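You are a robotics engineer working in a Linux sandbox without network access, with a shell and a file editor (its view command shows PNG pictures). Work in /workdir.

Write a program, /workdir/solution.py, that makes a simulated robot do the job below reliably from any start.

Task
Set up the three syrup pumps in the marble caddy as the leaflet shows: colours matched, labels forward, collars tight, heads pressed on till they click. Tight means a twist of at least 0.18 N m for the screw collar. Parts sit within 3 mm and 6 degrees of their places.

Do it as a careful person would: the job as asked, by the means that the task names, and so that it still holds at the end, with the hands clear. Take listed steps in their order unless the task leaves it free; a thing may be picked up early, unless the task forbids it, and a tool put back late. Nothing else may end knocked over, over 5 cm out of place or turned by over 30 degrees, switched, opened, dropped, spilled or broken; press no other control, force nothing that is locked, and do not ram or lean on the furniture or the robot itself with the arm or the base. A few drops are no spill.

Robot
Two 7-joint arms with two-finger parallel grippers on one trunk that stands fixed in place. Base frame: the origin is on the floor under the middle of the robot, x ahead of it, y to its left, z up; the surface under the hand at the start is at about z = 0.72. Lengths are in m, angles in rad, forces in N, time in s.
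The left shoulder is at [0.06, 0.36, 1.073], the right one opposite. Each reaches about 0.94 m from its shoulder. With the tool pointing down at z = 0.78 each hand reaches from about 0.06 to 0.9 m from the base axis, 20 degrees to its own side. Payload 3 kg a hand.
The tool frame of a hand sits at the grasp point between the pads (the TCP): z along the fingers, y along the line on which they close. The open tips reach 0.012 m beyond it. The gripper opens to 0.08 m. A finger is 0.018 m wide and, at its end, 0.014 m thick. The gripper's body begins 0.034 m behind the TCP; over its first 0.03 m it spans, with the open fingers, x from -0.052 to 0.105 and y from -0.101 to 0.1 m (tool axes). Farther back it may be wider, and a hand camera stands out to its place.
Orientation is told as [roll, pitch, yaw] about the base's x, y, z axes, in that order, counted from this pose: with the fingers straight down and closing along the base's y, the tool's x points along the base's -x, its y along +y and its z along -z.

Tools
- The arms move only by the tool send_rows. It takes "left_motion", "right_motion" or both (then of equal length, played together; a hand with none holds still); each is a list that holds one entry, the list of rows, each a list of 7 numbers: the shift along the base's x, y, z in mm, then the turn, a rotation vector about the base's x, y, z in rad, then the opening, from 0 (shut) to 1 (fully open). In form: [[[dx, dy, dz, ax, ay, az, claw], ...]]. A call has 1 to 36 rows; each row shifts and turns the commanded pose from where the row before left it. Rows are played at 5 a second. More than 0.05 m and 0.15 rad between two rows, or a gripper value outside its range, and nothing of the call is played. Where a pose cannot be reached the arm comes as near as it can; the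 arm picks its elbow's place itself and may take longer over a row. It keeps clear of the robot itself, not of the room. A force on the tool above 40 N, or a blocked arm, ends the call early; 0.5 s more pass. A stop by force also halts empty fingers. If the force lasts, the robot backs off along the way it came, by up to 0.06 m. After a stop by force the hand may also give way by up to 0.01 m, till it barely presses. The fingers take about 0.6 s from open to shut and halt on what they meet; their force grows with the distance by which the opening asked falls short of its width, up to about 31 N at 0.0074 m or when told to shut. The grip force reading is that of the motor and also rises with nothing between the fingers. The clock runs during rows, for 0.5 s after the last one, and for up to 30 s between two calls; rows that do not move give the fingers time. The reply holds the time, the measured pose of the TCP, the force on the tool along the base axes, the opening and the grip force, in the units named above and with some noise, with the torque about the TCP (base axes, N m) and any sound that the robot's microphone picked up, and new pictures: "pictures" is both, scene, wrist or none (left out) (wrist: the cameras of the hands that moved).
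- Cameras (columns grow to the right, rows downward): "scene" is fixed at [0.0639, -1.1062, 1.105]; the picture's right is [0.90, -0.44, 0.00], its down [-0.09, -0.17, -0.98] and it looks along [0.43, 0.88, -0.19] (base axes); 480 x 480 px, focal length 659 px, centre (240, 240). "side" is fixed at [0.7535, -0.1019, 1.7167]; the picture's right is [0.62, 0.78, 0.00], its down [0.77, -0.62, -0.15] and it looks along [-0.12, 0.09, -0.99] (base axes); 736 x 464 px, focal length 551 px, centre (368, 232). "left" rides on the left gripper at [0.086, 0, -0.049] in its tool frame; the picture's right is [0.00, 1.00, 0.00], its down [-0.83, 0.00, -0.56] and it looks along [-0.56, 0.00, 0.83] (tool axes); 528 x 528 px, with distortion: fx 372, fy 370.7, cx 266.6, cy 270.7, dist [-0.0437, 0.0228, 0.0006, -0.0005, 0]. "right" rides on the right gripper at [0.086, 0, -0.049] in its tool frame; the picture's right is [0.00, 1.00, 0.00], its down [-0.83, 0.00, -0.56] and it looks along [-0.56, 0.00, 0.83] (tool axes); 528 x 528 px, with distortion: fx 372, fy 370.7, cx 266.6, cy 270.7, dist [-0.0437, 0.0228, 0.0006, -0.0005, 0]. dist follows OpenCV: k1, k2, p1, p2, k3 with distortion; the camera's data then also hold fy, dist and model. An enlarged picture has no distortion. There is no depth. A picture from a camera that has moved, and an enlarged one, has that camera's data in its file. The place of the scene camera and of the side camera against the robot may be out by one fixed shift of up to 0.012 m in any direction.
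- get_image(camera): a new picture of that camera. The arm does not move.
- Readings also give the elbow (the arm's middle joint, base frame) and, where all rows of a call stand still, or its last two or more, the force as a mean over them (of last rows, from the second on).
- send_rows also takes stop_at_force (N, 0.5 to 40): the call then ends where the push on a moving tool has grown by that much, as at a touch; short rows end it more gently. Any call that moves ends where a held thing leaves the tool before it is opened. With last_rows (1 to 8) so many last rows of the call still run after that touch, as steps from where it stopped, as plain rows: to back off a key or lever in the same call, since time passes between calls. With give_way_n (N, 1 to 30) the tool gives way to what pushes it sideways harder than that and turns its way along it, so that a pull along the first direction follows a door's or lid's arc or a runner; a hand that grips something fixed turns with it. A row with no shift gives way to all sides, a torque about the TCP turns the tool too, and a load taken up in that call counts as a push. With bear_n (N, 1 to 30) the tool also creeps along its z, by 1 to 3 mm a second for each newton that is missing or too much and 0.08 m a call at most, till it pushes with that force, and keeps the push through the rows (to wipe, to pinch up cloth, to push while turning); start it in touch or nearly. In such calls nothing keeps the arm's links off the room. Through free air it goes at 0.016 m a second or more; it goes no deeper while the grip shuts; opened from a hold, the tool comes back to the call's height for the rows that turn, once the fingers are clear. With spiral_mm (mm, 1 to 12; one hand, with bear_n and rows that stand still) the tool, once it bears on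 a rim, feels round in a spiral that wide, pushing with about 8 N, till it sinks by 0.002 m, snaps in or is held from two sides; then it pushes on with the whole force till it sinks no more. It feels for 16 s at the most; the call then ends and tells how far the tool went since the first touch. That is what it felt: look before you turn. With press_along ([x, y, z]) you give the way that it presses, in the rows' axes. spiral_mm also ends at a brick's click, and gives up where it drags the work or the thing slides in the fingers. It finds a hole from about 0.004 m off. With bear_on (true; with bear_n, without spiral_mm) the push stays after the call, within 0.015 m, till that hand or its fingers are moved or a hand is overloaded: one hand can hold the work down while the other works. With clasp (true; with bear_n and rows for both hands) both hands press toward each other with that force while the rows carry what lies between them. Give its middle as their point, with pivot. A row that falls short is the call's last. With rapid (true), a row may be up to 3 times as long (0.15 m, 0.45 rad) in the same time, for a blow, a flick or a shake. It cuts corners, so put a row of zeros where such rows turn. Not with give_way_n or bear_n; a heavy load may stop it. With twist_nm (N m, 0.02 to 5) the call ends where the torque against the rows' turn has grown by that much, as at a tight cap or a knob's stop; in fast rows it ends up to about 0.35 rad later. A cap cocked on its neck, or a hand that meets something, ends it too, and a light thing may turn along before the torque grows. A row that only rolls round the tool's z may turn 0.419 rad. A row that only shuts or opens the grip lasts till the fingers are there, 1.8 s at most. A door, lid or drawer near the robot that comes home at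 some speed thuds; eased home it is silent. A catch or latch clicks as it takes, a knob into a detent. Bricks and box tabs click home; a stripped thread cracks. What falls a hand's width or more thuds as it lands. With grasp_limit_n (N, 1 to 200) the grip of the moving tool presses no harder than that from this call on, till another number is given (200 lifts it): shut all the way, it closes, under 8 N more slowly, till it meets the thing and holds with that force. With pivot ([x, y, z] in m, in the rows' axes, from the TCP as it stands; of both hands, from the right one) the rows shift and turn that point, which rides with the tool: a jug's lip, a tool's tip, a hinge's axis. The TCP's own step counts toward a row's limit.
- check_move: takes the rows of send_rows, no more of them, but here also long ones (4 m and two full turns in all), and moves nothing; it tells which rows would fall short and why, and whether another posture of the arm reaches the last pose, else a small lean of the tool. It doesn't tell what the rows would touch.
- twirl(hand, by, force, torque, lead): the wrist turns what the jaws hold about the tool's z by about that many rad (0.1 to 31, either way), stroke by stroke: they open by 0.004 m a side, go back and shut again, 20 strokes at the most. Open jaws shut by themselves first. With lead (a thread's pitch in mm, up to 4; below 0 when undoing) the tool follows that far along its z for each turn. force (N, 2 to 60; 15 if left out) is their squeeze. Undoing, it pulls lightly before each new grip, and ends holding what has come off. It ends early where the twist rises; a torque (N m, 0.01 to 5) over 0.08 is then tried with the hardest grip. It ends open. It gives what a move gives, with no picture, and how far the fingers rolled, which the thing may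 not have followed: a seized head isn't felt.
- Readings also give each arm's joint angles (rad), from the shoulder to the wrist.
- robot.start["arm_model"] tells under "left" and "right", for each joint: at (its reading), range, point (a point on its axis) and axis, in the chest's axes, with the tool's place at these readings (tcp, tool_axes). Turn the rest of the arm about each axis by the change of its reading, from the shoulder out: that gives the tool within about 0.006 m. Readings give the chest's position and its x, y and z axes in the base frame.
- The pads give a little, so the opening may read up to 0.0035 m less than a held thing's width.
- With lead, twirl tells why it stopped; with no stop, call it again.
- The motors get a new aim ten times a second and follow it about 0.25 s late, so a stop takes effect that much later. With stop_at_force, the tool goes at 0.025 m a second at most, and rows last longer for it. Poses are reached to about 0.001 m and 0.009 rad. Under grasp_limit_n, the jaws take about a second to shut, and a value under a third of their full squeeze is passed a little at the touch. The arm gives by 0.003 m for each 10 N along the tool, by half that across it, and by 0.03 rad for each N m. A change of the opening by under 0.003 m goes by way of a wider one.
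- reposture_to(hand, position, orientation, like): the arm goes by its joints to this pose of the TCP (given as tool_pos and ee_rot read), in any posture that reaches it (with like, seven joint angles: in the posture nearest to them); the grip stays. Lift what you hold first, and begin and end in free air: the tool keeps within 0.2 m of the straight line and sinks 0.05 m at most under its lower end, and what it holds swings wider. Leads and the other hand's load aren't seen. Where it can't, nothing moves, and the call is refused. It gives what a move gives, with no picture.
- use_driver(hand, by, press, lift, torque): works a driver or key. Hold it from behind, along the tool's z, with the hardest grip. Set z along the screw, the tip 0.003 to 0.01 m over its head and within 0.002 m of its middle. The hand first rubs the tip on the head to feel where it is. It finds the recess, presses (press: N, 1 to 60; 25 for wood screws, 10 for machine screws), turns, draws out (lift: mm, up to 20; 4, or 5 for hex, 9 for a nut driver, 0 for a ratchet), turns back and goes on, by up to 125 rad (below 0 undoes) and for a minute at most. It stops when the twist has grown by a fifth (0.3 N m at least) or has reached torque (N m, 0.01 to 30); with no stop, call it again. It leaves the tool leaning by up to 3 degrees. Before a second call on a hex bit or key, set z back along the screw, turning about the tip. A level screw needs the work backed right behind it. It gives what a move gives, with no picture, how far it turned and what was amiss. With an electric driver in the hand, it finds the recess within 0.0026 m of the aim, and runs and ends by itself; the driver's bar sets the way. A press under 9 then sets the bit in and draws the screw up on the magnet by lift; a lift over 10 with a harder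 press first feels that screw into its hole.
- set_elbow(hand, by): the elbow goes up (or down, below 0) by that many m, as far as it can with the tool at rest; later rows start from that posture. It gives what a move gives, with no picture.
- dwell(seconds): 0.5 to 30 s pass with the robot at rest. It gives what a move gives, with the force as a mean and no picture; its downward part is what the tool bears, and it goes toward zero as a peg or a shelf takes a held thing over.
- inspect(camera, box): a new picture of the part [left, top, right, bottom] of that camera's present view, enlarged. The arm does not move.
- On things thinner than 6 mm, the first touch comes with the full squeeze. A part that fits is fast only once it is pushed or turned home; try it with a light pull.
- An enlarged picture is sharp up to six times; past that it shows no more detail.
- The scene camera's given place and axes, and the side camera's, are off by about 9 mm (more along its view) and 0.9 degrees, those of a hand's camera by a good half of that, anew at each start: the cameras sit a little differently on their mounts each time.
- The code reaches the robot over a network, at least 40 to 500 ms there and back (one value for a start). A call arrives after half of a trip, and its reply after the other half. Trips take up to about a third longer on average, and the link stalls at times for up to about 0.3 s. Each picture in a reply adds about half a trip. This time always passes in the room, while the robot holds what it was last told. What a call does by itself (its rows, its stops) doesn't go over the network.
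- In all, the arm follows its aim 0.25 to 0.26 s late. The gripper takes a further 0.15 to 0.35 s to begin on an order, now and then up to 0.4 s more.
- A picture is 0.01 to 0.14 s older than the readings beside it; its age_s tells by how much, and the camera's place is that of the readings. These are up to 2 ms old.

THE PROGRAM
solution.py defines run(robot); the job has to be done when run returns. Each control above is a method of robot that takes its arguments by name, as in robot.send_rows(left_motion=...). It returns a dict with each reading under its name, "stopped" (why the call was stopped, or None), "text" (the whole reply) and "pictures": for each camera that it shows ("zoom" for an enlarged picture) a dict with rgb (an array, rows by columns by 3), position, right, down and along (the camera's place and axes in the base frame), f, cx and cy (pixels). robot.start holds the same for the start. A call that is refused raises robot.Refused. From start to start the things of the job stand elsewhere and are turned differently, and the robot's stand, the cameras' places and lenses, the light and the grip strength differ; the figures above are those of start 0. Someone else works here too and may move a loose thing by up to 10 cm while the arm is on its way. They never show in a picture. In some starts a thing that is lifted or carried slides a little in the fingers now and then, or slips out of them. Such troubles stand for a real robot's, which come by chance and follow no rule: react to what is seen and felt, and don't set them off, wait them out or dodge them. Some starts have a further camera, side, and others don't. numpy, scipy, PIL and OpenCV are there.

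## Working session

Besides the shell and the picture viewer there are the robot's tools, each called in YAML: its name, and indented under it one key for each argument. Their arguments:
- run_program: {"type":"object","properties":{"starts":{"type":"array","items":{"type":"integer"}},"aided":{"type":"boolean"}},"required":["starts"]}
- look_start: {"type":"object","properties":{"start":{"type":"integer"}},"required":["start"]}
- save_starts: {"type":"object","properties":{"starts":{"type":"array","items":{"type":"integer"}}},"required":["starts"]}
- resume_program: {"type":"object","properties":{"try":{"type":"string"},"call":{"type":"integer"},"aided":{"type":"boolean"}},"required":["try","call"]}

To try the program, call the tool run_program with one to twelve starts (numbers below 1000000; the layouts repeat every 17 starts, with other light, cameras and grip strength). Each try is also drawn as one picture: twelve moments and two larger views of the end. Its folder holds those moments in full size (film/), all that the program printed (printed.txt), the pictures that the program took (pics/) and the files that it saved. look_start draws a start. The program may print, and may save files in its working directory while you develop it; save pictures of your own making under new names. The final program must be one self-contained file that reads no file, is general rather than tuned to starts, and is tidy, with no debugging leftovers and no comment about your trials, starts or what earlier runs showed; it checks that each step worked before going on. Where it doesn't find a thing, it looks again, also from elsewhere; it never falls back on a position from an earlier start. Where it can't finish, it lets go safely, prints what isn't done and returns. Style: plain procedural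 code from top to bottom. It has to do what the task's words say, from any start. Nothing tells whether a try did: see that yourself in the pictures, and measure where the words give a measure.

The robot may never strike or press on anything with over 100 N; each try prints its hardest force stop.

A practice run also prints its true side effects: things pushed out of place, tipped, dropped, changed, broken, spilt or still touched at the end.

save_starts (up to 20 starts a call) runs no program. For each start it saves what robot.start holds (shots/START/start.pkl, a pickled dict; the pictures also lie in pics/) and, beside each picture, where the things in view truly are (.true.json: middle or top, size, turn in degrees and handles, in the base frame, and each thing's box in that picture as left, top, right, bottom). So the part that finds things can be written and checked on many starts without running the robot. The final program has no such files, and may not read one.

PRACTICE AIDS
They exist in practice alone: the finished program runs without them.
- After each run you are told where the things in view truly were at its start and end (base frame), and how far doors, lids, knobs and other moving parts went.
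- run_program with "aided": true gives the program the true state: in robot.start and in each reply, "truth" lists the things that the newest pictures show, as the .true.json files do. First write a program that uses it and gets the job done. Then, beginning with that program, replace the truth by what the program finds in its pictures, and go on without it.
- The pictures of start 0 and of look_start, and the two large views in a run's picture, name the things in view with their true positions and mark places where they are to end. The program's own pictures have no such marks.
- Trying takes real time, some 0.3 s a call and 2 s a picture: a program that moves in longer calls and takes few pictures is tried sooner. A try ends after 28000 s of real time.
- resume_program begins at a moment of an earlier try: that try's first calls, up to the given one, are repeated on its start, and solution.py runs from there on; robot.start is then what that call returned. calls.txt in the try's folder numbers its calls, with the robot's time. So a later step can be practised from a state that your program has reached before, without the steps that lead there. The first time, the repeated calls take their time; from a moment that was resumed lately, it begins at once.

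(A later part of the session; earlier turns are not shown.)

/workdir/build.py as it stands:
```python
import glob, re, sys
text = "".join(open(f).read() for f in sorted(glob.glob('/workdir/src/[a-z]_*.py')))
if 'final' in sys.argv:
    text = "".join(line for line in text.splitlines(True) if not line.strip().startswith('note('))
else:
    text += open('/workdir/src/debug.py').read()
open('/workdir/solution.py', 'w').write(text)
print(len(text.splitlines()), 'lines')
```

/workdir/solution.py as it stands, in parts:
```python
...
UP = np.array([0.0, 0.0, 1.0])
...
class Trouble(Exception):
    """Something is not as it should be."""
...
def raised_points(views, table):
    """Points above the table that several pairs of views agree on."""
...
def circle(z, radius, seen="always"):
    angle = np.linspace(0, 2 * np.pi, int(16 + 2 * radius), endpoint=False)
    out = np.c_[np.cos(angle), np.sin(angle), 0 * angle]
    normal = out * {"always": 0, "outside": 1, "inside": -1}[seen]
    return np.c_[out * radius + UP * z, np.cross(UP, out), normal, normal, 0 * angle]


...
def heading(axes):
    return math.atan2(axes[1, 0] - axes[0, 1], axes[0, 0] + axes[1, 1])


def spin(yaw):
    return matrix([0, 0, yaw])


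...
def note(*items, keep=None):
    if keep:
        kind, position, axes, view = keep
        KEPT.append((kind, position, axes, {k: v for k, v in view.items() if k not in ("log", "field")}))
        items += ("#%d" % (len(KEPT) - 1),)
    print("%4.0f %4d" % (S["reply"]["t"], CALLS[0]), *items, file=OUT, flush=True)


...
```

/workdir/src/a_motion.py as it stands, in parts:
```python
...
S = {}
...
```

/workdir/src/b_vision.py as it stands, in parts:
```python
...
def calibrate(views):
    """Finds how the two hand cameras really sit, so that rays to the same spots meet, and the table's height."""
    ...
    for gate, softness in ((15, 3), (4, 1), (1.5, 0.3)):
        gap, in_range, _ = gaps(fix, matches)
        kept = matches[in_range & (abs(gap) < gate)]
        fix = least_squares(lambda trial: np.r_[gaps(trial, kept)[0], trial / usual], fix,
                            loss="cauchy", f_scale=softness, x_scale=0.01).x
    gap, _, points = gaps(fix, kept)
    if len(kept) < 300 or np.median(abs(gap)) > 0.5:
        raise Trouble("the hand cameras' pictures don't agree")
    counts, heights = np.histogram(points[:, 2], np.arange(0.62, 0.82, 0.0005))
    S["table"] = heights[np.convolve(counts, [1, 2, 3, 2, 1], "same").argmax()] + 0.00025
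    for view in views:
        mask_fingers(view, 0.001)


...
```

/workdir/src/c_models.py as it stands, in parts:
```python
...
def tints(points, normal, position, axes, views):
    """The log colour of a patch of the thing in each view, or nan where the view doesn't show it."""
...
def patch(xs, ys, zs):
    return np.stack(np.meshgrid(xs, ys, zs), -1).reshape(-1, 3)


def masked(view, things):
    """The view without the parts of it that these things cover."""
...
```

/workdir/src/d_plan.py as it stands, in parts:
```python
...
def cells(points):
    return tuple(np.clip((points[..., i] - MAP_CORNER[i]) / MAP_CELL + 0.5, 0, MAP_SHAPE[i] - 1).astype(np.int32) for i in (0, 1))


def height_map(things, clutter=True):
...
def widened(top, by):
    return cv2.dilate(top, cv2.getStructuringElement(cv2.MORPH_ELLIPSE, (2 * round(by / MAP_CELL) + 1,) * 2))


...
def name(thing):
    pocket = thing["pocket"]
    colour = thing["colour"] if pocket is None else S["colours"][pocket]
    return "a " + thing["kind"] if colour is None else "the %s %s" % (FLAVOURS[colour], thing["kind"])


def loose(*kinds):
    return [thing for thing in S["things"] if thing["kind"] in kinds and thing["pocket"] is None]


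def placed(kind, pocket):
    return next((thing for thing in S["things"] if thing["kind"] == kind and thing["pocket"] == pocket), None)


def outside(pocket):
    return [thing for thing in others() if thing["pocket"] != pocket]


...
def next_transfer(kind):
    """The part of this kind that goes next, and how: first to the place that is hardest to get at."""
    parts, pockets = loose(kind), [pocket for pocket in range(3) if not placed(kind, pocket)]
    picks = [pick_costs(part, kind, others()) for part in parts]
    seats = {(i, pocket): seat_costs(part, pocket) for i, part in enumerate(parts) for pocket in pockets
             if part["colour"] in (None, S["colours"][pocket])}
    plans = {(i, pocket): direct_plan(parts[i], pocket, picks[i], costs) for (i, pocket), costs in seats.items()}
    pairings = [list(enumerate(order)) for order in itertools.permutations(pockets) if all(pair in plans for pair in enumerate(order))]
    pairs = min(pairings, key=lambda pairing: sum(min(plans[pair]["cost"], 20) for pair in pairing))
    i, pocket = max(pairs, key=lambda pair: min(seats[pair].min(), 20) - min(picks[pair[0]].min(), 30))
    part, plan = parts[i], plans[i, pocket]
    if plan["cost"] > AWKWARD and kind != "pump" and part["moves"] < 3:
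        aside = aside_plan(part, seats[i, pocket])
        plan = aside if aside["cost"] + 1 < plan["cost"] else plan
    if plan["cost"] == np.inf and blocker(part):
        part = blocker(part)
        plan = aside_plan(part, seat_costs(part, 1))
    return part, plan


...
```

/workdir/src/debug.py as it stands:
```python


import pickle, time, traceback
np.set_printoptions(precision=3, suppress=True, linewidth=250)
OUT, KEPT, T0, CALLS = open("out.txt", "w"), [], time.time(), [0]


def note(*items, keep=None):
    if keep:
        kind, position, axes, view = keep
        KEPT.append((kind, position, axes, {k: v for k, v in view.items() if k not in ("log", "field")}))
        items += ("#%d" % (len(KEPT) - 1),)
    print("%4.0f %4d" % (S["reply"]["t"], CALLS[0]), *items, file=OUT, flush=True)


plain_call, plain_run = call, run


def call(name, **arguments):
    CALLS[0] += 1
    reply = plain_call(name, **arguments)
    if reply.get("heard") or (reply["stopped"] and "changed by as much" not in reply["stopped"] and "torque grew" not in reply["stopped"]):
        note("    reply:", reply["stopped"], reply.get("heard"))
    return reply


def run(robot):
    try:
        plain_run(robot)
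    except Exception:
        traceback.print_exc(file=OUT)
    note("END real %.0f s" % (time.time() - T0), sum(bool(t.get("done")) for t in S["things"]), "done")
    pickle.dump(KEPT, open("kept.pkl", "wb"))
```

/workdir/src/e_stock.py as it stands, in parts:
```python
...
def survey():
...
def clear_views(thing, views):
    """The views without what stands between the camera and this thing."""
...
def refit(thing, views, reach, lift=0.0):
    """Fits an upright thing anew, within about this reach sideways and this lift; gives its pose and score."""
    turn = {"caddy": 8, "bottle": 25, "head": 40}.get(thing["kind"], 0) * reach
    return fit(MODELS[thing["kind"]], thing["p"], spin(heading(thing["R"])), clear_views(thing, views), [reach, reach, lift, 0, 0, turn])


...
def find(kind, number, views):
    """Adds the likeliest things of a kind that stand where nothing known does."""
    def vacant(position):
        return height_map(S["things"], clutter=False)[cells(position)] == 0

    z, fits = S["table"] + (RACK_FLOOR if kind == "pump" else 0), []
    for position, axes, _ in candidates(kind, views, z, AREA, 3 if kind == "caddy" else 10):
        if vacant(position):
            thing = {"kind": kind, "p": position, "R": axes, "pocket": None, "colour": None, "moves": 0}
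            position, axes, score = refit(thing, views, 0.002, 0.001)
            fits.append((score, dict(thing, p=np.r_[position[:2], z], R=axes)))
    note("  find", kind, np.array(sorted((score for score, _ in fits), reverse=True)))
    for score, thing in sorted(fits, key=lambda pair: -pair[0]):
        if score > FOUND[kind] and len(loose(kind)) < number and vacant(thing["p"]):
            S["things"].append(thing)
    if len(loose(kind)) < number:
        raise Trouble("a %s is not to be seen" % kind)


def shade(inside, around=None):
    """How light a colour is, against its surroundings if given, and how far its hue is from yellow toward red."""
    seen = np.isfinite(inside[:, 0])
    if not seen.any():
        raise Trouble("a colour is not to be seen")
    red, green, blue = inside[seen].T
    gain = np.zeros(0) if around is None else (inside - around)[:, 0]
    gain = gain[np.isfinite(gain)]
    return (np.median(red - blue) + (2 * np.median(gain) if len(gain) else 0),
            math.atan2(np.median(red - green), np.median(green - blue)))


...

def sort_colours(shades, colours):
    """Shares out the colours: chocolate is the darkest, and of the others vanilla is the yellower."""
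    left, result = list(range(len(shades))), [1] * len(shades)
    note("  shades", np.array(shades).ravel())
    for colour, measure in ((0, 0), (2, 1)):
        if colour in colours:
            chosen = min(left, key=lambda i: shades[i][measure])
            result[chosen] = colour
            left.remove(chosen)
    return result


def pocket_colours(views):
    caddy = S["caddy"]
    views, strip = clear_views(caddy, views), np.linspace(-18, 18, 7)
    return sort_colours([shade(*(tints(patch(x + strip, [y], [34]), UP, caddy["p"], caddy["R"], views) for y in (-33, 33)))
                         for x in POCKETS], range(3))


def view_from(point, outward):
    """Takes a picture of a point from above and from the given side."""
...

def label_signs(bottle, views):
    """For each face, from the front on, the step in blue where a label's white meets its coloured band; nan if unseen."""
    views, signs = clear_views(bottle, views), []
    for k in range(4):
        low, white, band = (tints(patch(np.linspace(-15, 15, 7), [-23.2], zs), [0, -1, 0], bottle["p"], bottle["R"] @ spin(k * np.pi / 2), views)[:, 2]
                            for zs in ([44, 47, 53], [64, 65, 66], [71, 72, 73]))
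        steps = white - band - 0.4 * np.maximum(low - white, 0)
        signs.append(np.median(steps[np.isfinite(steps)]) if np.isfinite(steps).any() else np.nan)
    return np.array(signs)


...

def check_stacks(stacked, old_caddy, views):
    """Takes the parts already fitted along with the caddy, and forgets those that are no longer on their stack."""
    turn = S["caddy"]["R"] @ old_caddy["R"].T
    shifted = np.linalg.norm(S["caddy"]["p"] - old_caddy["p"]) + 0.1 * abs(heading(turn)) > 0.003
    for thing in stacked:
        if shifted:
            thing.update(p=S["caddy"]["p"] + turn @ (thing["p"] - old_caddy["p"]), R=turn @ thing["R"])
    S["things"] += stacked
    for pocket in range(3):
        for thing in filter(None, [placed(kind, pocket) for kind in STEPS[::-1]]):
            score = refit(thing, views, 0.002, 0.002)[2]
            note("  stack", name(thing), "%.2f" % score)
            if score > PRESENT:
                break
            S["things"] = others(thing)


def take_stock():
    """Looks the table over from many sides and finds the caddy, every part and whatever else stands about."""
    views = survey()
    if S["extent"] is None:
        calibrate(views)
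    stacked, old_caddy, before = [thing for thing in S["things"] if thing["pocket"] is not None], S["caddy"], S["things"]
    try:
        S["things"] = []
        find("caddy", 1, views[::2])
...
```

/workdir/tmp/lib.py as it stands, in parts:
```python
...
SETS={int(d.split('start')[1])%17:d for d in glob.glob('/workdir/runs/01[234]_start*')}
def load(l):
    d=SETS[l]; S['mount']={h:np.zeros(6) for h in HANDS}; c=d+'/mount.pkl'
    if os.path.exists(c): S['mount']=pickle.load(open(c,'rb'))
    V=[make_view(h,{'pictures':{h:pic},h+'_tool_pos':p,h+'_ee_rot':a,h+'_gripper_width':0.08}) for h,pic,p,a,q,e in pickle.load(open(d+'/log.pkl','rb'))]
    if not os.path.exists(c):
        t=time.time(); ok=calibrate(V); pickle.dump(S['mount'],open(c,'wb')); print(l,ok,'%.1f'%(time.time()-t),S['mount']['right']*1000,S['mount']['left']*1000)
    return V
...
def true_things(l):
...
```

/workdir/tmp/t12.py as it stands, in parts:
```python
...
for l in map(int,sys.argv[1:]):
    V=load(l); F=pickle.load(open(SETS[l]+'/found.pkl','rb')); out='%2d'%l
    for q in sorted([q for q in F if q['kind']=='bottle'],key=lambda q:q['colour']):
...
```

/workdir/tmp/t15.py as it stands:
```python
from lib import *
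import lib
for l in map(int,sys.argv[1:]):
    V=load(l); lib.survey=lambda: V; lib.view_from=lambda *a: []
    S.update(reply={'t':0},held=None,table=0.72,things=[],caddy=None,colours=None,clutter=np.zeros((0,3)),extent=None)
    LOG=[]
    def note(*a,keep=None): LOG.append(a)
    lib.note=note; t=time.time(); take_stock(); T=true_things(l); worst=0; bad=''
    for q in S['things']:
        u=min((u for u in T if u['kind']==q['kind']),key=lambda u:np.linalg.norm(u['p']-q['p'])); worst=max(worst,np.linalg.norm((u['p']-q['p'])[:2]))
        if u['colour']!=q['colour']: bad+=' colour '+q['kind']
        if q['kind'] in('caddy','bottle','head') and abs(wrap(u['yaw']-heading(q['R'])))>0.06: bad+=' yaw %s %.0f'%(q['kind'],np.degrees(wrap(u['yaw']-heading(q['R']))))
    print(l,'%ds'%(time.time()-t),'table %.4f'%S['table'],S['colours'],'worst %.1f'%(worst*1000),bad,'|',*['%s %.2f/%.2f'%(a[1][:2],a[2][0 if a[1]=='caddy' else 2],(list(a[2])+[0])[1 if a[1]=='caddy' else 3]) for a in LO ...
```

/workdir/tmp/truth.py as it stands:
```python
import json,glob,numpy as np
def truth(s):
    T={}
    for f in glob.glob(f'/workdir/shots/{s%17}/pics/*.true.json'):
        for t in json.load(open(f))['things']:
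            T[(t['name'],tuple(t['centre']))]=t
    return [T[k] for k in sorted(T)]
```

```bash
cd /workdir/tmp; export OMP_NUM_THREADS=1 OPENBLAS_NUM_THREADS=1; cat > t16.py <<'E'
from lib import *
import lib
V=load(int(sys.argv[1])); rg=lib.ray_gaps; last=[0]
def spy(*a): last[0]=rg(*a); return last[0]
lib.ray_gaps=spy; calibrate(V); P=last[0][2]
print(S['table'],len(P)); c,h=np.histogram(P[:,2],np.arange(0.70,0.78,0.002)); print(np.c_[h[:-1]*1000,c].T.astype(int))
E
python t16.py 0 & python t16.py 9; wait
```

```text
0.7547499999999852 16382
[[ 700  702  704  706  708  710  712  714  716  718  720  722  724  726  728  730  732  734  736  738  740  742  744  746  748  750  752  754  756  758  760  762  764  766  768  770  772  774  776  778]
 [   6    7    8    7    5   14   32   44   82  170  304  268  192  202  150  129  127   93  132  128   83   87   67   89  125  256 1872 3945  474   71   85   76   49   53   86  132   72  144  126  111]]
0.7537499999999853 16914
[[ 700  702  704  706  708  710  712  714  716  718  720  722  724  726  728  730  732  734  736  738  740  742  744  746  748  750  752  754  756  758  760  762  764  766  768  770  772  774  776  778]
 [   1    6    6    9    7   18   32   74  248  788 1083  451  281  272  327  300  206  208  176  156  142   96   88   92  128  426 2453 1760  262   67   83   48   54   70  103  109  108  192  158  144]]
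```

```bash
cd /workdir; python - <<'E'
s=open('src/b_vision.py').read()
s=s.replace('''    counts, heights = np.histogram(points[:, 2], np.arange(0.62, 0.82, 0.0005))
    S["table"] = heights[np.convolve(counts, [1, 2, 3, 2, 1], "same").argmax()] + 0.00025
''','''    heights = np.arange(S["table"] - 0.06, S["table"] + 0.06, 0.0005)
    areas = [len(np.unique(np.rint(points[abs(points[:, 2] - z) < 0.001, :2] / 0.03), axis=0)) for z in heights]
    S["table"] = heights[np.convolve(areas, [1, 2, 3, 2, 1], "same").argmax()]
''')
open('src/b_vision.py','w').write(s)
s=open('src/e_stock.py').read()
s=s.replace('''            fits.append((score, dict(thing, p=np.r_[position[:2], z], R=axes)))''','''            fits.append((score, dict(thing, p=np.r_[position[:2], z], R=axes, rise=position[2] - z)))''')
open('src/e_stock.py','w').write(s)
E
cd tmp; sed -i "s/'table %.4f'%S\['table'\]/'table %.4f'%S['table'],'cad %.4f all %.4f'%(S['table']+S['caddy']['rise'],S['table']+np.median([q['rise'] for q in S['things']]))/" t15.py;  export OMP_NUM_THREADS=1 OPENBLAS_NUM_THREADS=1; (timeout 575 python t15.py 0 1 2 3 4 5 6 7 8 > o1.txt 2>&1 &  timeout 575 python t15.py 9 10 11 12 13 14 15 16 > o2.txt 2>&1; wait); cat o1.txt o2.txt
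```

```text
0 87s table 0.7215 cad 0.7211 all 0.7210 [0, 1, 2] worst 1.2  yaw bottle -90 | ca 1.37/0.94 bo 1.11/0.35 pu 0.97/0.51 co 1.30/0.82 ri 1.08/0.46 he 0.91/0.00 [-1.08  1.04  1.19  0.69  0.96  0.1 ] [0.54 0.29 0.41 0.86 0.16 0.56] [1.84 0.71 1.87 0.12 0.   1.02]
1 75s table 0.7220 cad 0.7205 all 0.7204 [0, 1, 2] worst 1.6  yaw bottle 91 | ca 1.34/0.96 bo 1.14/0.43 pu 0.88/0.69 co 1.17/0.85 ri 1.03/0.80 he 1.00/0.59 [-0.23  1.    0.73  0.38  0.49  0.06] [0.32 1.05 0.53 0.22 0.06 0.05] [1.75 0.14 1.92 0.56 0.06 0.98]
2 63s table 0.7210 cad 0.7204 all 0.7207 [0, 1, 2] worst 1.9  | ca 1.42/1.05 bo 0.95/0.47 pu 1.01/0.61 co 1.15/0.87 ri 1.06/0.48 he 1.17/0.59 [-0.84  1.14  1.47  0.6   1.31  0.11] [0.73 0.32 0.3  0.92 0.55 0.96] [1.91 0.14 1.94 0.71 0.37 1.04]
3 67s table 0.7200 cad 0.7198 all 0.7195 [0, 1, 2] worst 1.5  | ca 1.42/0.96 bo 1.04/0.35 pu 0.98/0.31 co 1.32/0.81 ri 1.11/0.92 he 1.19/0.42 [-1.19  1.32  0.97  0.6   0.76  0.07] [0.47 0.96 0.02 0.27 0.51 0.23] [ 1.44 -0.01  1.77  0.55 -0.21  1.12]
4 69s table 0.7210 cad 0.7209 all 0.7208 [0, 1, 2] worst 2.3  yaw head -6 yaw head -8 | ca 1.44/0.96 bo 1.10/0.41 pu 1.06/0.31 co 1.39/0.87 ri 1.07/0.51 he 0.91/0.64 [-1.23  1.32  1.16  0.7   0.91  0.06] [ 0.14  1.02  0.24  0.19 -0.1  -2.28] [ 1.91  0.09  1.82  0.74 -0.07  1.18]
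5 75s table 0.7215 cad 0.7198 all 0.7202 [0, 1, 2] worst 1.9  yaw head -8 | ca 1.34/0.87 bo 1.02/0.38 pu 0.92/0.34 co 1.21/0.78 ri 1.03/0.78 he 1.06/0.00 [-1.04  1.06  1.05  0.78  0.96  0.14] [ 0.25  0.83  0.05 -0.18  0.27  0.3 ] [1.41 0.1  1.93 0.7  0.01 1.03]
6 68s table 0.7205 cad 0.7203 all 0.7203 [0, 1, 2] worst 1.8  | ca 1.45/0.99 bo 1.08/0.43 pu 0.98/0.43 co 1.43/0.81 ri 1.10/0.83 he 0.95/0.00 [-1.17  1.24  1.02  0.82  0.97  0.16] [0.04 0.39 0.25 1.01 0.48 0.26] [1.78 0.14 1.81 0.78 0.04 1.3 ]
9 92s table 0.7215 cad 0.7206 all 0.7206 [0, 1, 2] worst 1.2  | ca 1.42/1.05 bo 1.10/0.36 pu 1.00/0.65 co 1.31/0.71 ri 1.04/0.89 he 1.16/0.46 [-1.09  1.28  1.26  0.55  0.79  0.1 ] [0.44 1.1  0.04 0.69 0.58 0.39] [ 1.63  0.19  1.49  0.95 -0.13  1.35]
10 73s table 0.7210 cad 0.7198 all 0.7200 [0, 1, 2] worst 7.3  | ca 1.25/0.84 bo 0.83/0.50 pu 0.89/0.31 co 1.16/0.67 ri 0.88/0.83 he 1.15/0.00 [-0.47  1.09  0.96  0.51  0.39  0.  ] [0.67 0.94 0.7  0.3  0.2  0.74] [ 1.09  0.36  0.62  0.01 -1.06  0.96]
11 63s table 0.7205 cad 0.7201 all 0.7201 [0, 1, 2] worst 1.6  yaw head 6 | ca 1.44/0.98 bo 1.08/0.35 pu 0.97/0.53 co 1.25/0.79 ri 1.02/0.47 he 1.06/0.00 [-1.12  1.24  1.24  0.66  1.05  0.08] [ 0.23  1.07 -0.13 -1.84  0.43  0.24] [ 1.92  0.09  1.97  0.56 -0.03  1.17]
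12 71s table 0.7215 cad 0.7204 all 0.7205 [0, 1, 2] worst 1.5  | ca 1.46/0.96 bo 1.19/0.39 pu 1.13/0.38 co 1.25/0.88 ri 1.06/0.70 he 1.04/0.60 [-0.95  1.08  1.19  0.78  2.3   0.14] [0.58 0.38 0.45 0.88 0.09 0.26] [1.97 0.17 2.18 0.56 0.15 1.03]
13 70s table 0.7195 cad 0.7193 all 0.7194 [0, 1, 2] worst 1.6  | ca 1.36/0.91 bo 0.93/0.92 pu 0.87/0.68 co 1.19/0.80 ri 1.09/0.93 he 1.14/0.48 [-1.04  1.1   0.87  0.51  0.69  0.01] [0.54 0.29 0.04 0.37 0.76 0.89] [ 1.46  0.    1.6   0.61 -0.08  1.06]
14 75s table 0.7195 cad 0.7191 all 0.7193 [0, 1, 2] worst 1.8  | ca 1.41/0.94 bo 1.13/0.34 pu 1.03/0.46 co 1.40/0.77 ri 0.92/0.46 he 1.08/0.00 [-1.22  1.11  1.11  0.67  0.97  0.1 ] [ 0.03 -0.29  0.44  0.18  0.19  0.67] [1.93 0.09 1.74 0.67 0.08 1.08]
15 65s table 0.7200 cad 0.7200 all 0.7199 [0, 1, 2] worst 1.6  yaw head -4 | ca 1.37/0.91 bo 0.92/0.33 pu 0.93/0.47 co 1.25/0.80 ri 1.05/0.83 he 1.07/0.56 [-0.87  1.13  1.24  0.58  0.81  0.06] [0.06 0.29 0.72 0.24 0.58 0.98] [1.81 0.09 1.68 0.66 0.02 1.03]
```

```bash
cd /workdir/tmp; cat > t17.py <<'E'
from lib import *
import lib, cProfile, pstats
for l in map(int,sys.argv[1:]):
    V=load(l); lib.survey=lambda: V; lib.view_from=lambda *a: []; lib.calibrate=lambda v: None
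    S.update(reply={'t':0},held=None,table=0.7205,things=[],caddy=None,colours=None,clutter=np.zeros((0,3)),extent=None)
    T=true_things(l); rf=refit; out={}
    def spy(thing,views,reach,lift=0.0):
        p,R,s=rf(thing,views,reach,lift); u=min(T,key=lambda u:np.linalg.norm(u['p']-p))
        if s>0.55: out.setdefault(thing['kind'],[]).append('%.2f %s %.0f(%.0f)'%(s,u['kind'],1000*np.linalg.norm((u['p']-p)[:2]),1000*np.linalg.norm((u['p']-thing['p'])[:2])))
        return p,R,s
    lib.refit=spy; lib.note=lambda *a,keep=None: print(*a) if 'label' in a[0] else None
    pr=cProfile.Profile(); pr.enable(); take_stock(); pr.disable(); lib.refit=rf
    for k in out: print(l,k,out[k])
    if l==0: pstats.Stats(pr).sort_stats('cumtime').print_stats(14)
E
export OMP_NUM_THREADS=1 OPENBLAS_NUM_THREADS=1; (python t17.py 0 13 > o1.txt 2>&1 & python t17.py 1 10 > o2.txt 2>&1; wait); cat o1.txt o2.txt | cut -c1-200
```

```text
  label the vanilla bottle [ 0.39 -0.02 -0.01 -0.01]
  label the caramel bottle [ 0.96  0.1  -0.01  0.01]
  label the chocolate bottle [-0.02  0.32  0.16 -0.01]
  label the chocolate bottle [-0.02  0.32  0.16 -0.01]
  label the chocolate bottle [-0.02  0.32  0.16 -0.01]
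  label the chocolate bottle [-0.02  0.32  0.16 -0.01]
0 caddy ['1.38 caddy 0(1)', '0.94 caddy 85(85)', '0.91 head 81(81)']
0 bottle ['1.22 bottle 1(1)', '1.12 bottle 0(0)', '1.13 bottle 1(1)']
0 pump ['1.06 pump 0(0)', '1.06 pump 0(0)', '0.98 pump 1(0)']
0 collar ['1.37 collar 1(1)', '1.39 collar 0(1)', '1.30 collar 0(0)', '0.85 ring 4(4)', '0.77 ring 1(1)', '0.71 ring 5(4)']
0 ring ['1.26 ring 1(1)', '1.27 ring 0(0)', '1.08 ring 0(0)']
0 head ['1.16 head 0(1)', '1.08 head 0(1)', '0.91 head 1(0)']
         1873281 function calls (1873199 primitive calls) in 58.587 seconds

   Ordered by: cumulative time
   List reduced from 341 to 14 due to restriction <14>

   ncalls  tottime  percall  cumtime  percall filename:lineno(function)
        1    0.011    0.011   58.587   58.587 /workdir/src/e_stock.py:165(take_stock)
        6    0.006    0.001   51.462    8.577 /workdir/src/e_stock.py:47(find)
        6    1.980    0.330   33.326    5.554 /workdir/src/c_models.py:165(candidates)
       12    2.793    0.233   24.788    2.066 /workdir/src/c_models.py:152(plane_field)
       34    0.001    0.000   16.999    0.500 /workdir/tmp/t17.py:7(spy)
       34    0.006    0.000   16.991    0.500 /workdir/src/e_stock.py:31(refit)
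       34    5.776    0.170   15.933    0.469 /workdir/src/c_models.py:118(fit)
      240    6.877    0.029   12.938    0.054 /workdir/src/b_vision.py:3(edge_field)
     9190    0.040    0.000    8.724    0.001 /workdir/src/b_vision.py:24(sample)
     9190    8.499    0.001    8.499    0.001 {remap}
      620    5.931    0.010    5.932    0.010 {built-in method scipy.fft._pocketfft.pypocketfft.c2c}


  label the vanilla bottle [ 0.31 -0.01 -0.04 -0.01]
  label the chocolate bottle [ 0.74  0.1  -0.01  0.  ]
  label the caramel bottle [ 0.04 -0.01  0.54  0.1 ]
13 caddy ['1.36 caddy 1(1)', '0.90 caddy 84(85)', '0.91 caddy 86(85)']
13 bottle ['0.99 bottle 1(1)', '0.96 bottle 1(1)', '0.93 bottle 1(1)', '0.92 bottle 1(12)', '0.64 bottle 7(12)']
13 pump ['0.88 pump 0(0)', '0.87 pump 0(0)', '0.87 pump 1(1)', '0.60 head 217(218)']
13 collar ['1.30 collar 1(0)', '1.35 collar 0(0)', '1.18 collar 1(0)', '0.80 head 249(249)', '0.76 ring 2(0)', '0.66 ring 3(4)', '0.59 ring 6(6)']
13 ring ['1.29 ring 1(1)', '1.10 ring 1(1)', '1.08 ring 1(1)', '0.93 ring 5(11)', '0.85 ring 6(11)']
13 head ['1.22 head 1(1)', '1.15 head 1(1)', '1.21 head 0(1)']
  label the caramel bottle [ 1.21 -0.    0.   -0.  ]
  label the chocolate bottle [ 1.07 -0.01  0.1   0.1 ]
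  label the vanilla bottle [ 0.    0.1   0.2  -0.02]
  label the vanilla bottle [ 0.    0.1   0.2  -0.02]
  label the vanilla bottle [ 0.    0.1   0.2  -0.02]
  label the vanilla bottle [ 0.    0.1   0.2  -0.02]
1 caddy ['1.35 caddy 1(1)', '0.97 caddy 85(85)', '0.83 caddy 85(85)']
1 bottle ['1.16 bottle 1(1)', '1.14 bottle 0(0)', '1.14 bottle 1(1)']
1 pump ['1.02 pump 0(0)', '0.91 pump 1(1)', '0.88 pump 1(0)', '0.69 head 392(393)', '0.62 collar 434(434)']
1 collar ['1.47 collar 1(1)', '1.37 collar 1(1)', '1.20 collar 0(1)', '0.84 head 304(304)', '0.78 ring 1(1)', '0.70 ring 5(6)']
1 ring ['1.32 ring 1(1)', '1.14 ring 1(1)', '1.03 ring 0(1)', '0.88 ring 7(13)']
1 head ['1.20 head 1(1)', '1.06 head 1(1)', '1.03 head 1(0)', '0.60 head 298(298)', '0.59 head 309(309)']
  label the caramel bottle [ 0.87  0.01 -0.06  0.1 ]
  label the vanilla bottle [0.   0.   0.28 0.01]
  label the chocolate bottle [ 0.1   0.01 -0.02  1.13]
10 caddy ['1.26 caddy 1(2)', '0.84 caddy 84(84)', '0.82 caddy 85(86)']
10 bottle ['0.92 bottle 1(1)', '0.99 bottle 0(0)', '0.83 bottle 1(2)']
10 pump ['0.91 pump 1(1)', '0.88 pump 1(0)', '0.94 pump 1(1)']
10 collar ['1.31 collar 1(1)', '1.18 collar 1(1)', '1.13 collar 1(1)', '0.68 ring 4(5)', '0.66 ring 2(2)', '0.55 ring 11(12)']
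10 ring ['1.10 ring 1(1)', '1.13 ring 1(1)', '0.88 ring 7(7)', '0.84 ring 8(13)']
10 head ['1.18 head 1(1)', '1.17 head 1(1)', '1.15 head 1(1)']
```

```bash
cd /workdir/tmp; export OMP_NUM_THREADS=1 OPENBLAS_NUM_THREADS=1; cat > t18.py <<'E'
from lib import *
import warnings; warnings.simplefilter('ignore')
for l in map(int,sys.argv[1:]):
    V=load(l); F=pickle.load(open(SETS[l]+'/found.pkl','rb')); out='%2d'%l
    for q in sorted([q for q in F if q['kind']=='bottle'],key=lambda q:q['colour']):
        W=[masked(v,[o for o in F if o is not q and o['kind']!='caddy' and np.linalg.norm((o['p']-v['p'])[:2])<np.linalg.norm((q['p']-v['p'])[:2])]) for v in V]
        white,band=(tints(patch(np.linspace(-15,15,7),[-23.2],zs),[0,-1,0],q['p'],q['R'],W) for zs in ([44,47,53,65],[71,72,73]))
        d=np.nanmedian(band-white,0); out+=' | %5.2f %5.2f %5.2f  r %.2f h %5.2f'%(*d,d[0]-d[2],math.atan2(d[0]-d[1],d[1]-d[2]))
    print(out,flush=True)
E
(python t18.py 0 1 2 3 4 5 6 7 8 > o1.txt 2>&1 &  python t18.py 9 10 11 12 13 14 15 16 > o2.txt 2>&1; wait); cat o1.txt o2.txt
```

```text
 0 | -0.55 -0.61 -0.59  r 0.05 h  1.86 | -0.12 -0.56 -1.00  r 0.88 h  0.79 | -0.03 -0.09 -0.45  r 0.42 h  0.16
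 1 | -0.84 -1.11 -1.19  r 0.35 h  1.32 | -0.07 -0.49 -1.29  r 1.22 h  0.48 | -0.02 -0.07 -0.43  r 0.41 h  0.15
 2 | -0.86 -1.01 -0.95  r 0.09 h  1.97 |   nan   nan   nan  r nan h   nan | -0.04 -0.08 -0.38  r 0.34 h  0.13
 3 | -0.85 -1.02 -1.02  r 0.18 h  1.55 | -0.14 -0.60 -1.16  r 1.02 h  0.69 | -0.03 -0.08 -0.76  r 0.73 h  0.08
 4 | -0.62 -0.70 -0.65  r 0.03 h  2.15 | -0.15 -0.47 -0.70  r 0.55 h  0.92 | -0.02 -0.08 -0.63  r 0.61 h  0.11
 5 | -0.69 -0.80 -0.76  r 0.07 h  1.92 | -0.12 -0.42 -0.61  r 0.48 h  1.02 | -0.02 -0.09 -0.59  r 0.57 h  0.12
 6 | -0.71 -0.80 -0.81  r 0.10 h  1.46 | -0.14 -0.45 -0.65  r 0.51 h  1.00 | -0.04 -0.10 -0.68  r 0.64 h  0.10
 7 | -0.78 -0.93 -0.89  r 0.10 h  1.87 | -0.16 -0.41 -0.53  r 0.38 h  1.13 | -0.04 -0.08 -0.50  r 0.46 h  0.10
 8 | -0.87 -1.11 -1.16  r 0.29 h  1.36 |   nan   nan   nan  r nan h   nan | -0.05 -0.12 -0.64  r 0.60 h  0.13
 9 | -0.70 -0.81 -0.77  r 0.07 h  1.90 | -0.07 -0.39 -0.67  r 0.60 h  0.84 | -0.05 -0.10 -0.48  r 0.44 h  0.15
10 | -0.78 -1.19 -1.36  r 0.58 h  1.17 | -0.06 -0.38 -1.03  r 0.97 h  0.47 | -0.03 -0.07 -0.47  r 0.44 h  0.11
11 | -0.60 -0.65 -0.62  r 0.02 h  2.09 | -0.11 -0.53 -0.87  r 0.76 h  0.89 | -0.03 -0.09 -0.64  r 0.61 h  0.10
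12 | -0.85 -1.05 -1.06  r 0.21 h  1.54 | -0.15 -0.54 -0.86  r 0.71 h  0.87 | -0.03 -0.09 -0.46  r 0.43 h  0.15
13 | -0.74 -0.96 -1.06  r 0.31 h  1.16 | -0.18 -0.49 -0.76  r 0.59 h  0.84 | -0.00 -0.02 -0.52  r 0.52 h  0.04
14 | -0.83 -1.02 -0.99  r 0.16 h  1.71 | -0.15 -0.53 -0.87  r 0.73 h  0.83 | -0.02 -0.06 -0.65  r 0.63 h  0.07
15 | -0.56 -0.60 -0.54  r -0.03 h  2.62 | -0.06 -0.22 -0.31  r 0.25 h  1.09 |   nan   nan   nan  r nan h   nan
16 | -0.61 -1.04 -1.26  r 0.64 h  1.10 | -0.13 -0.53 -0.78  r 0.64 h  1.02 | -0.01 -0.06 -0.62  r 0.62 h  0.08
```

```bash
cd /workdir; python - <<'E'
s=open('src/e_stock.py').read()
a=s.index('def shade('); b=s.index('def sort_colours')
s=s[:a]+'''def middle_of(values, otherwise):
    values = values[np.isfinite(values)]
    return np.median(values) if len(values) else otherwise


def shade(inside, around):
    """How light and warm a colour is against its surroundings, and how far its hue is from yellow toward red."""
    if np.isnan(inside).all():
        raise Trouble("a colour is not to be seen")
    red, green, blue = inside.T
    return (middle_of(red - blue, 0) + 2 * middle_of(red - around[:, 0], 0),
            math.atan2(middle_of(red - green, 0), middle_of(green - blue, 0)))


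def ring_shade(ring, views):
    views = clear_views(ring, views)
    return shade(*(tints(circle(z, radius)[:, :3], UP, ring["p"], ring["R"], views) for z, radius in ((9, 16.5), (0, 30))))


'''+s[b:]
a=s.index('def label_signs'); b=s.index('def check_stacks')
s=s[:a]+'''def label_tints(bottle, face, views):
    """The colours of a face where a label has its lower white, its upper white and its coloured band."""
    return [tints(patch(np.linspace(-15, 15, 7), [-23.2], heights), [0, -1, 0], bottle["p"], bottle["R"] @ spin(face * np.pi / 2), views)
            for heights in ([44, 47, 53], [64, 65, 66], [71, 72, 73])]


def label_signs(bottle, views):
    """For each face, from the front on, the step in blue from white to band; nan where it isn't seen."""
    faces = [label_tints(bottle, face, views) for face in range(4)]
    return np.array([middle_of((white - band - 0.4 * np.maximum(low - white, 0))[:, 2], np.nan) for low, white, band in faces])


def read_label(bottle, views):
    """Makes the face with the label the bottle's front, looking at doubtful faces from close by; gives the band's shade."""
    views = clear_views(bottle, views)
    signs = np.nan_to_num(label_signs(bottle, views), nan=0.1)
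    for face in np.argsort(-signs):
        note("  label", signs)
        second, best = np.sort(signs)[-2:]
        if best > 0.27 and best - second > 0.2:
            break
        outward = -(bottle["R"] @ spin(face * np.pi / 2))[:, 1]
        close = clear_views(bottle, view_from(bottle["p"] + UP * 0.065 + outward * 0.023, outward))
        new_signs = label_signs(bottle, close)
        signs, views = np.where(np.isfinite(new_signs), new_signs, signs), views + close
    bottle["R"] = bottle["R"] @ spin(signs.argmax() * np.pi / 2)
    low, _, band = label_tints(bottle, 0, views)
    red, green, blue = (band - low).T
    return middle_of(red, -0.35), math.atan2(middle_of(red - green, 0.1), middle_of(green - blue, 0.3))


'''+s[b:]
a=s.index('def take_stock')
s=s[:a]+'''def find_parts(views):
    stacked, old_caddy = [thing for thing in S["things"] if thing["pocket"] is not None], S["caddy"]
    S["things"] = []
    find("caddy", 1, views[::2])
    S["caddy"] = S["things"][0]
    if S["extent"] is None:
        S["table"] = refit(S["caddy"], views, 0.001, 0.002)[0][2]
        S["caddy"]["p"][2] = S["table"]
        S["colours"] = pocket_colours(views)
    check_stacks(stacked, old_caddy or S["caddy"], views[::2])
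    for kind in ("bottle", "pump", "collar", "ring", "head"):
        if empty_pockets(kind):
            find(kind, len(empty_pockets(kind)), views[::2])


def take_stock():
    """Looks the table over from many sides and finds the caddy, every part and whatever else stands about."""
    views = survey()
    if S["extent"] is None:
        calibrate(views)
    known = {"things": S["things"], "caddy": S["caddy"]}
    try:
        find_parts(views)
    except Trouble:
        S.update(known)
        raise
    points, top = raised_points(views, S["table"]), height_map(S["things"], clutter=False)
    fringe = np.where(widened(top, 0.03)[cells(points)] > 0, S["table"] + 0.025, 0)
    S["clutter"] = points[points[:, 2] > np.maximum(widened(top, 0.016)[cells(points)] + 0.012, fringe)]
    if S["extent"] is None:
        places = np.array([thing["p"][:2] for thing in S["things"]])
        S["extent"] = places.min(0), places.max(0)
    for kind, measure in (("ring", ring_shade), ("bottle", read_label)):
        shades = [measure(thing, views) for thing in loose(kind)]
        for thing, colour in zip(loose(kind), sort_colours(shades, [S["colours"][pocket] for pocket in empty_pockets(kind)])):
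            thing["colour"] = colour
    note("stock", "table %.4f" % S["table"], S["colours"], *("\\n   %s %s %.0f" % (name(thing), thing["p"] * 1000, np.degrees(heading(thing["R"]))) for thing in S["things"]))
'''
s=s.replace(', rise=position[2] - z','')
s=s.replace('position, axes, score = refit(thing, views, 0.002, 0.001)','position, axes, score = refit(thing, views, 0.003, 0.001)')
s=s.replace('''{"caddy": 8, "bottle": 25, "head": 40}''','''{"caddy": 6, "bottle": 20, "head": 35}''')
open('src/e_stock.py','w').write(s)
s=open('src/d_plan.py').read()
s=s.replace('''def outside(''','''def empty_pockets(kind):
    return [pocket for pocket in range(3) if not placed(kind, pocket)]


def outside(''')
s=s.replace('loose(kind), [pocket for pocket in range(3) if not placed(kind, pocket)]','loose(kind), empty_pockets(kind)')
open('src/d_plan.py','w').write(s)
E
python build.py; python -m pyflakes solution.py 2>/dev/null | head
```

```text
1388 lines
```

run_program:
  starts: [0]

```text
start 0: the program ran to its end; ended at 2322 s after 832 calls; force stops 0; side effects: none; picture: runs/018_start0/film.png
truly, at the start (base frame, m): marble syrup caddy middle [0.655, -0.055, 0.737], turned -90.0 degrees; square chocolate bottle middle [0.67, 0.138, 0.784], turned 92.0 degrees; brown neck ring middle [0.467, -0.108, 0.724], turned -105.0 degrees; syrup pump middle [0.58, 0.203, 0.801], turned -90.0 degrees; square caramel bottle middle [0.754, 0.022, 0.784], turned 0.0 degrees; orange neck ring middle [0.54, -0.068, 0.724], turned -141.0 degrees; syrup pump middle [0.645, 0.203, 0.801], turned -90.0 degrees; square vanilla bottle middle [0.503, 0.114, 0.784], turned 60.0 degrees; yellow neck ring middle [0.775, -0.147, 0.724], turned 0.0 degrees;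 syrup pump middle [0.71, 0.203, 0.801], turned -90.0 degrees; screw collar middle [0.697, -0.318, 0.729], turned -134.0 degrees; pump head middle [0.591, -0.331, 0.732], turned 15.0 degrees; screw collar middle [0.561, -0.241, 0.729], turned -19.0 degrees; pump head middle [0.459, -0.273, 0.732], turned 94.0 degrees; screw collar middle [0.522, 0.002, 0.729], turned -136.0 degrees; pump head middle [0.673, -0.231, 0.732], turned 18.0 degrees
truly, at the end (base frame, m): marble syrup caddy middle [0.655, -0.055, 0.737], turned -90.0 degrees; square chocolate bottle middle [0.655, 0.03, 0.794], turned -92.0 degrees; brown neck ring middle [0.655, 0.029, 0.834], turned -100.0 degrees; syrup pump middle [0.655, 0.03, 0.819], turned -132.0 degrees; square caramel bottle middle [0.655, -0.055, 0.794], turned -92.0 degrees; orange neck ring middle [0.654, -0.055, 0.834], turned 176.0 degrees; syrup pump middle [0.655, -0.055, 0.819], turned -131.0 degrees; square vanilla bottle middle [0.655, -0.14, 0.794], turned -92.0 degrees; yellow neck ring middle [0.655, -0.14, 0.834], turned 28.0 degrees; syrup pump middle [0.655, -0.14, 0.819], turned -101.0 degrees; screw collar middle [0.655, -0.055, 0.853], turned -30.0 degrees; pump head middle [0.643, 0.03, 0.89], turned -90.0 degrees; screw collar middle [0.655, -0.14, 0.853], turned -30.0 degrees; pump head middle [0.642, -0.054, 0.89], turned -91.0 degrees; screw collar middle [0.655, 0.03, 0.853], turned -180.0 degrees; pump head middle [0.643, -0.14, 0.89], turned -90.0 degrees
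the vanilla pump isn't where it was
the vanilla pump isn't where it was
```

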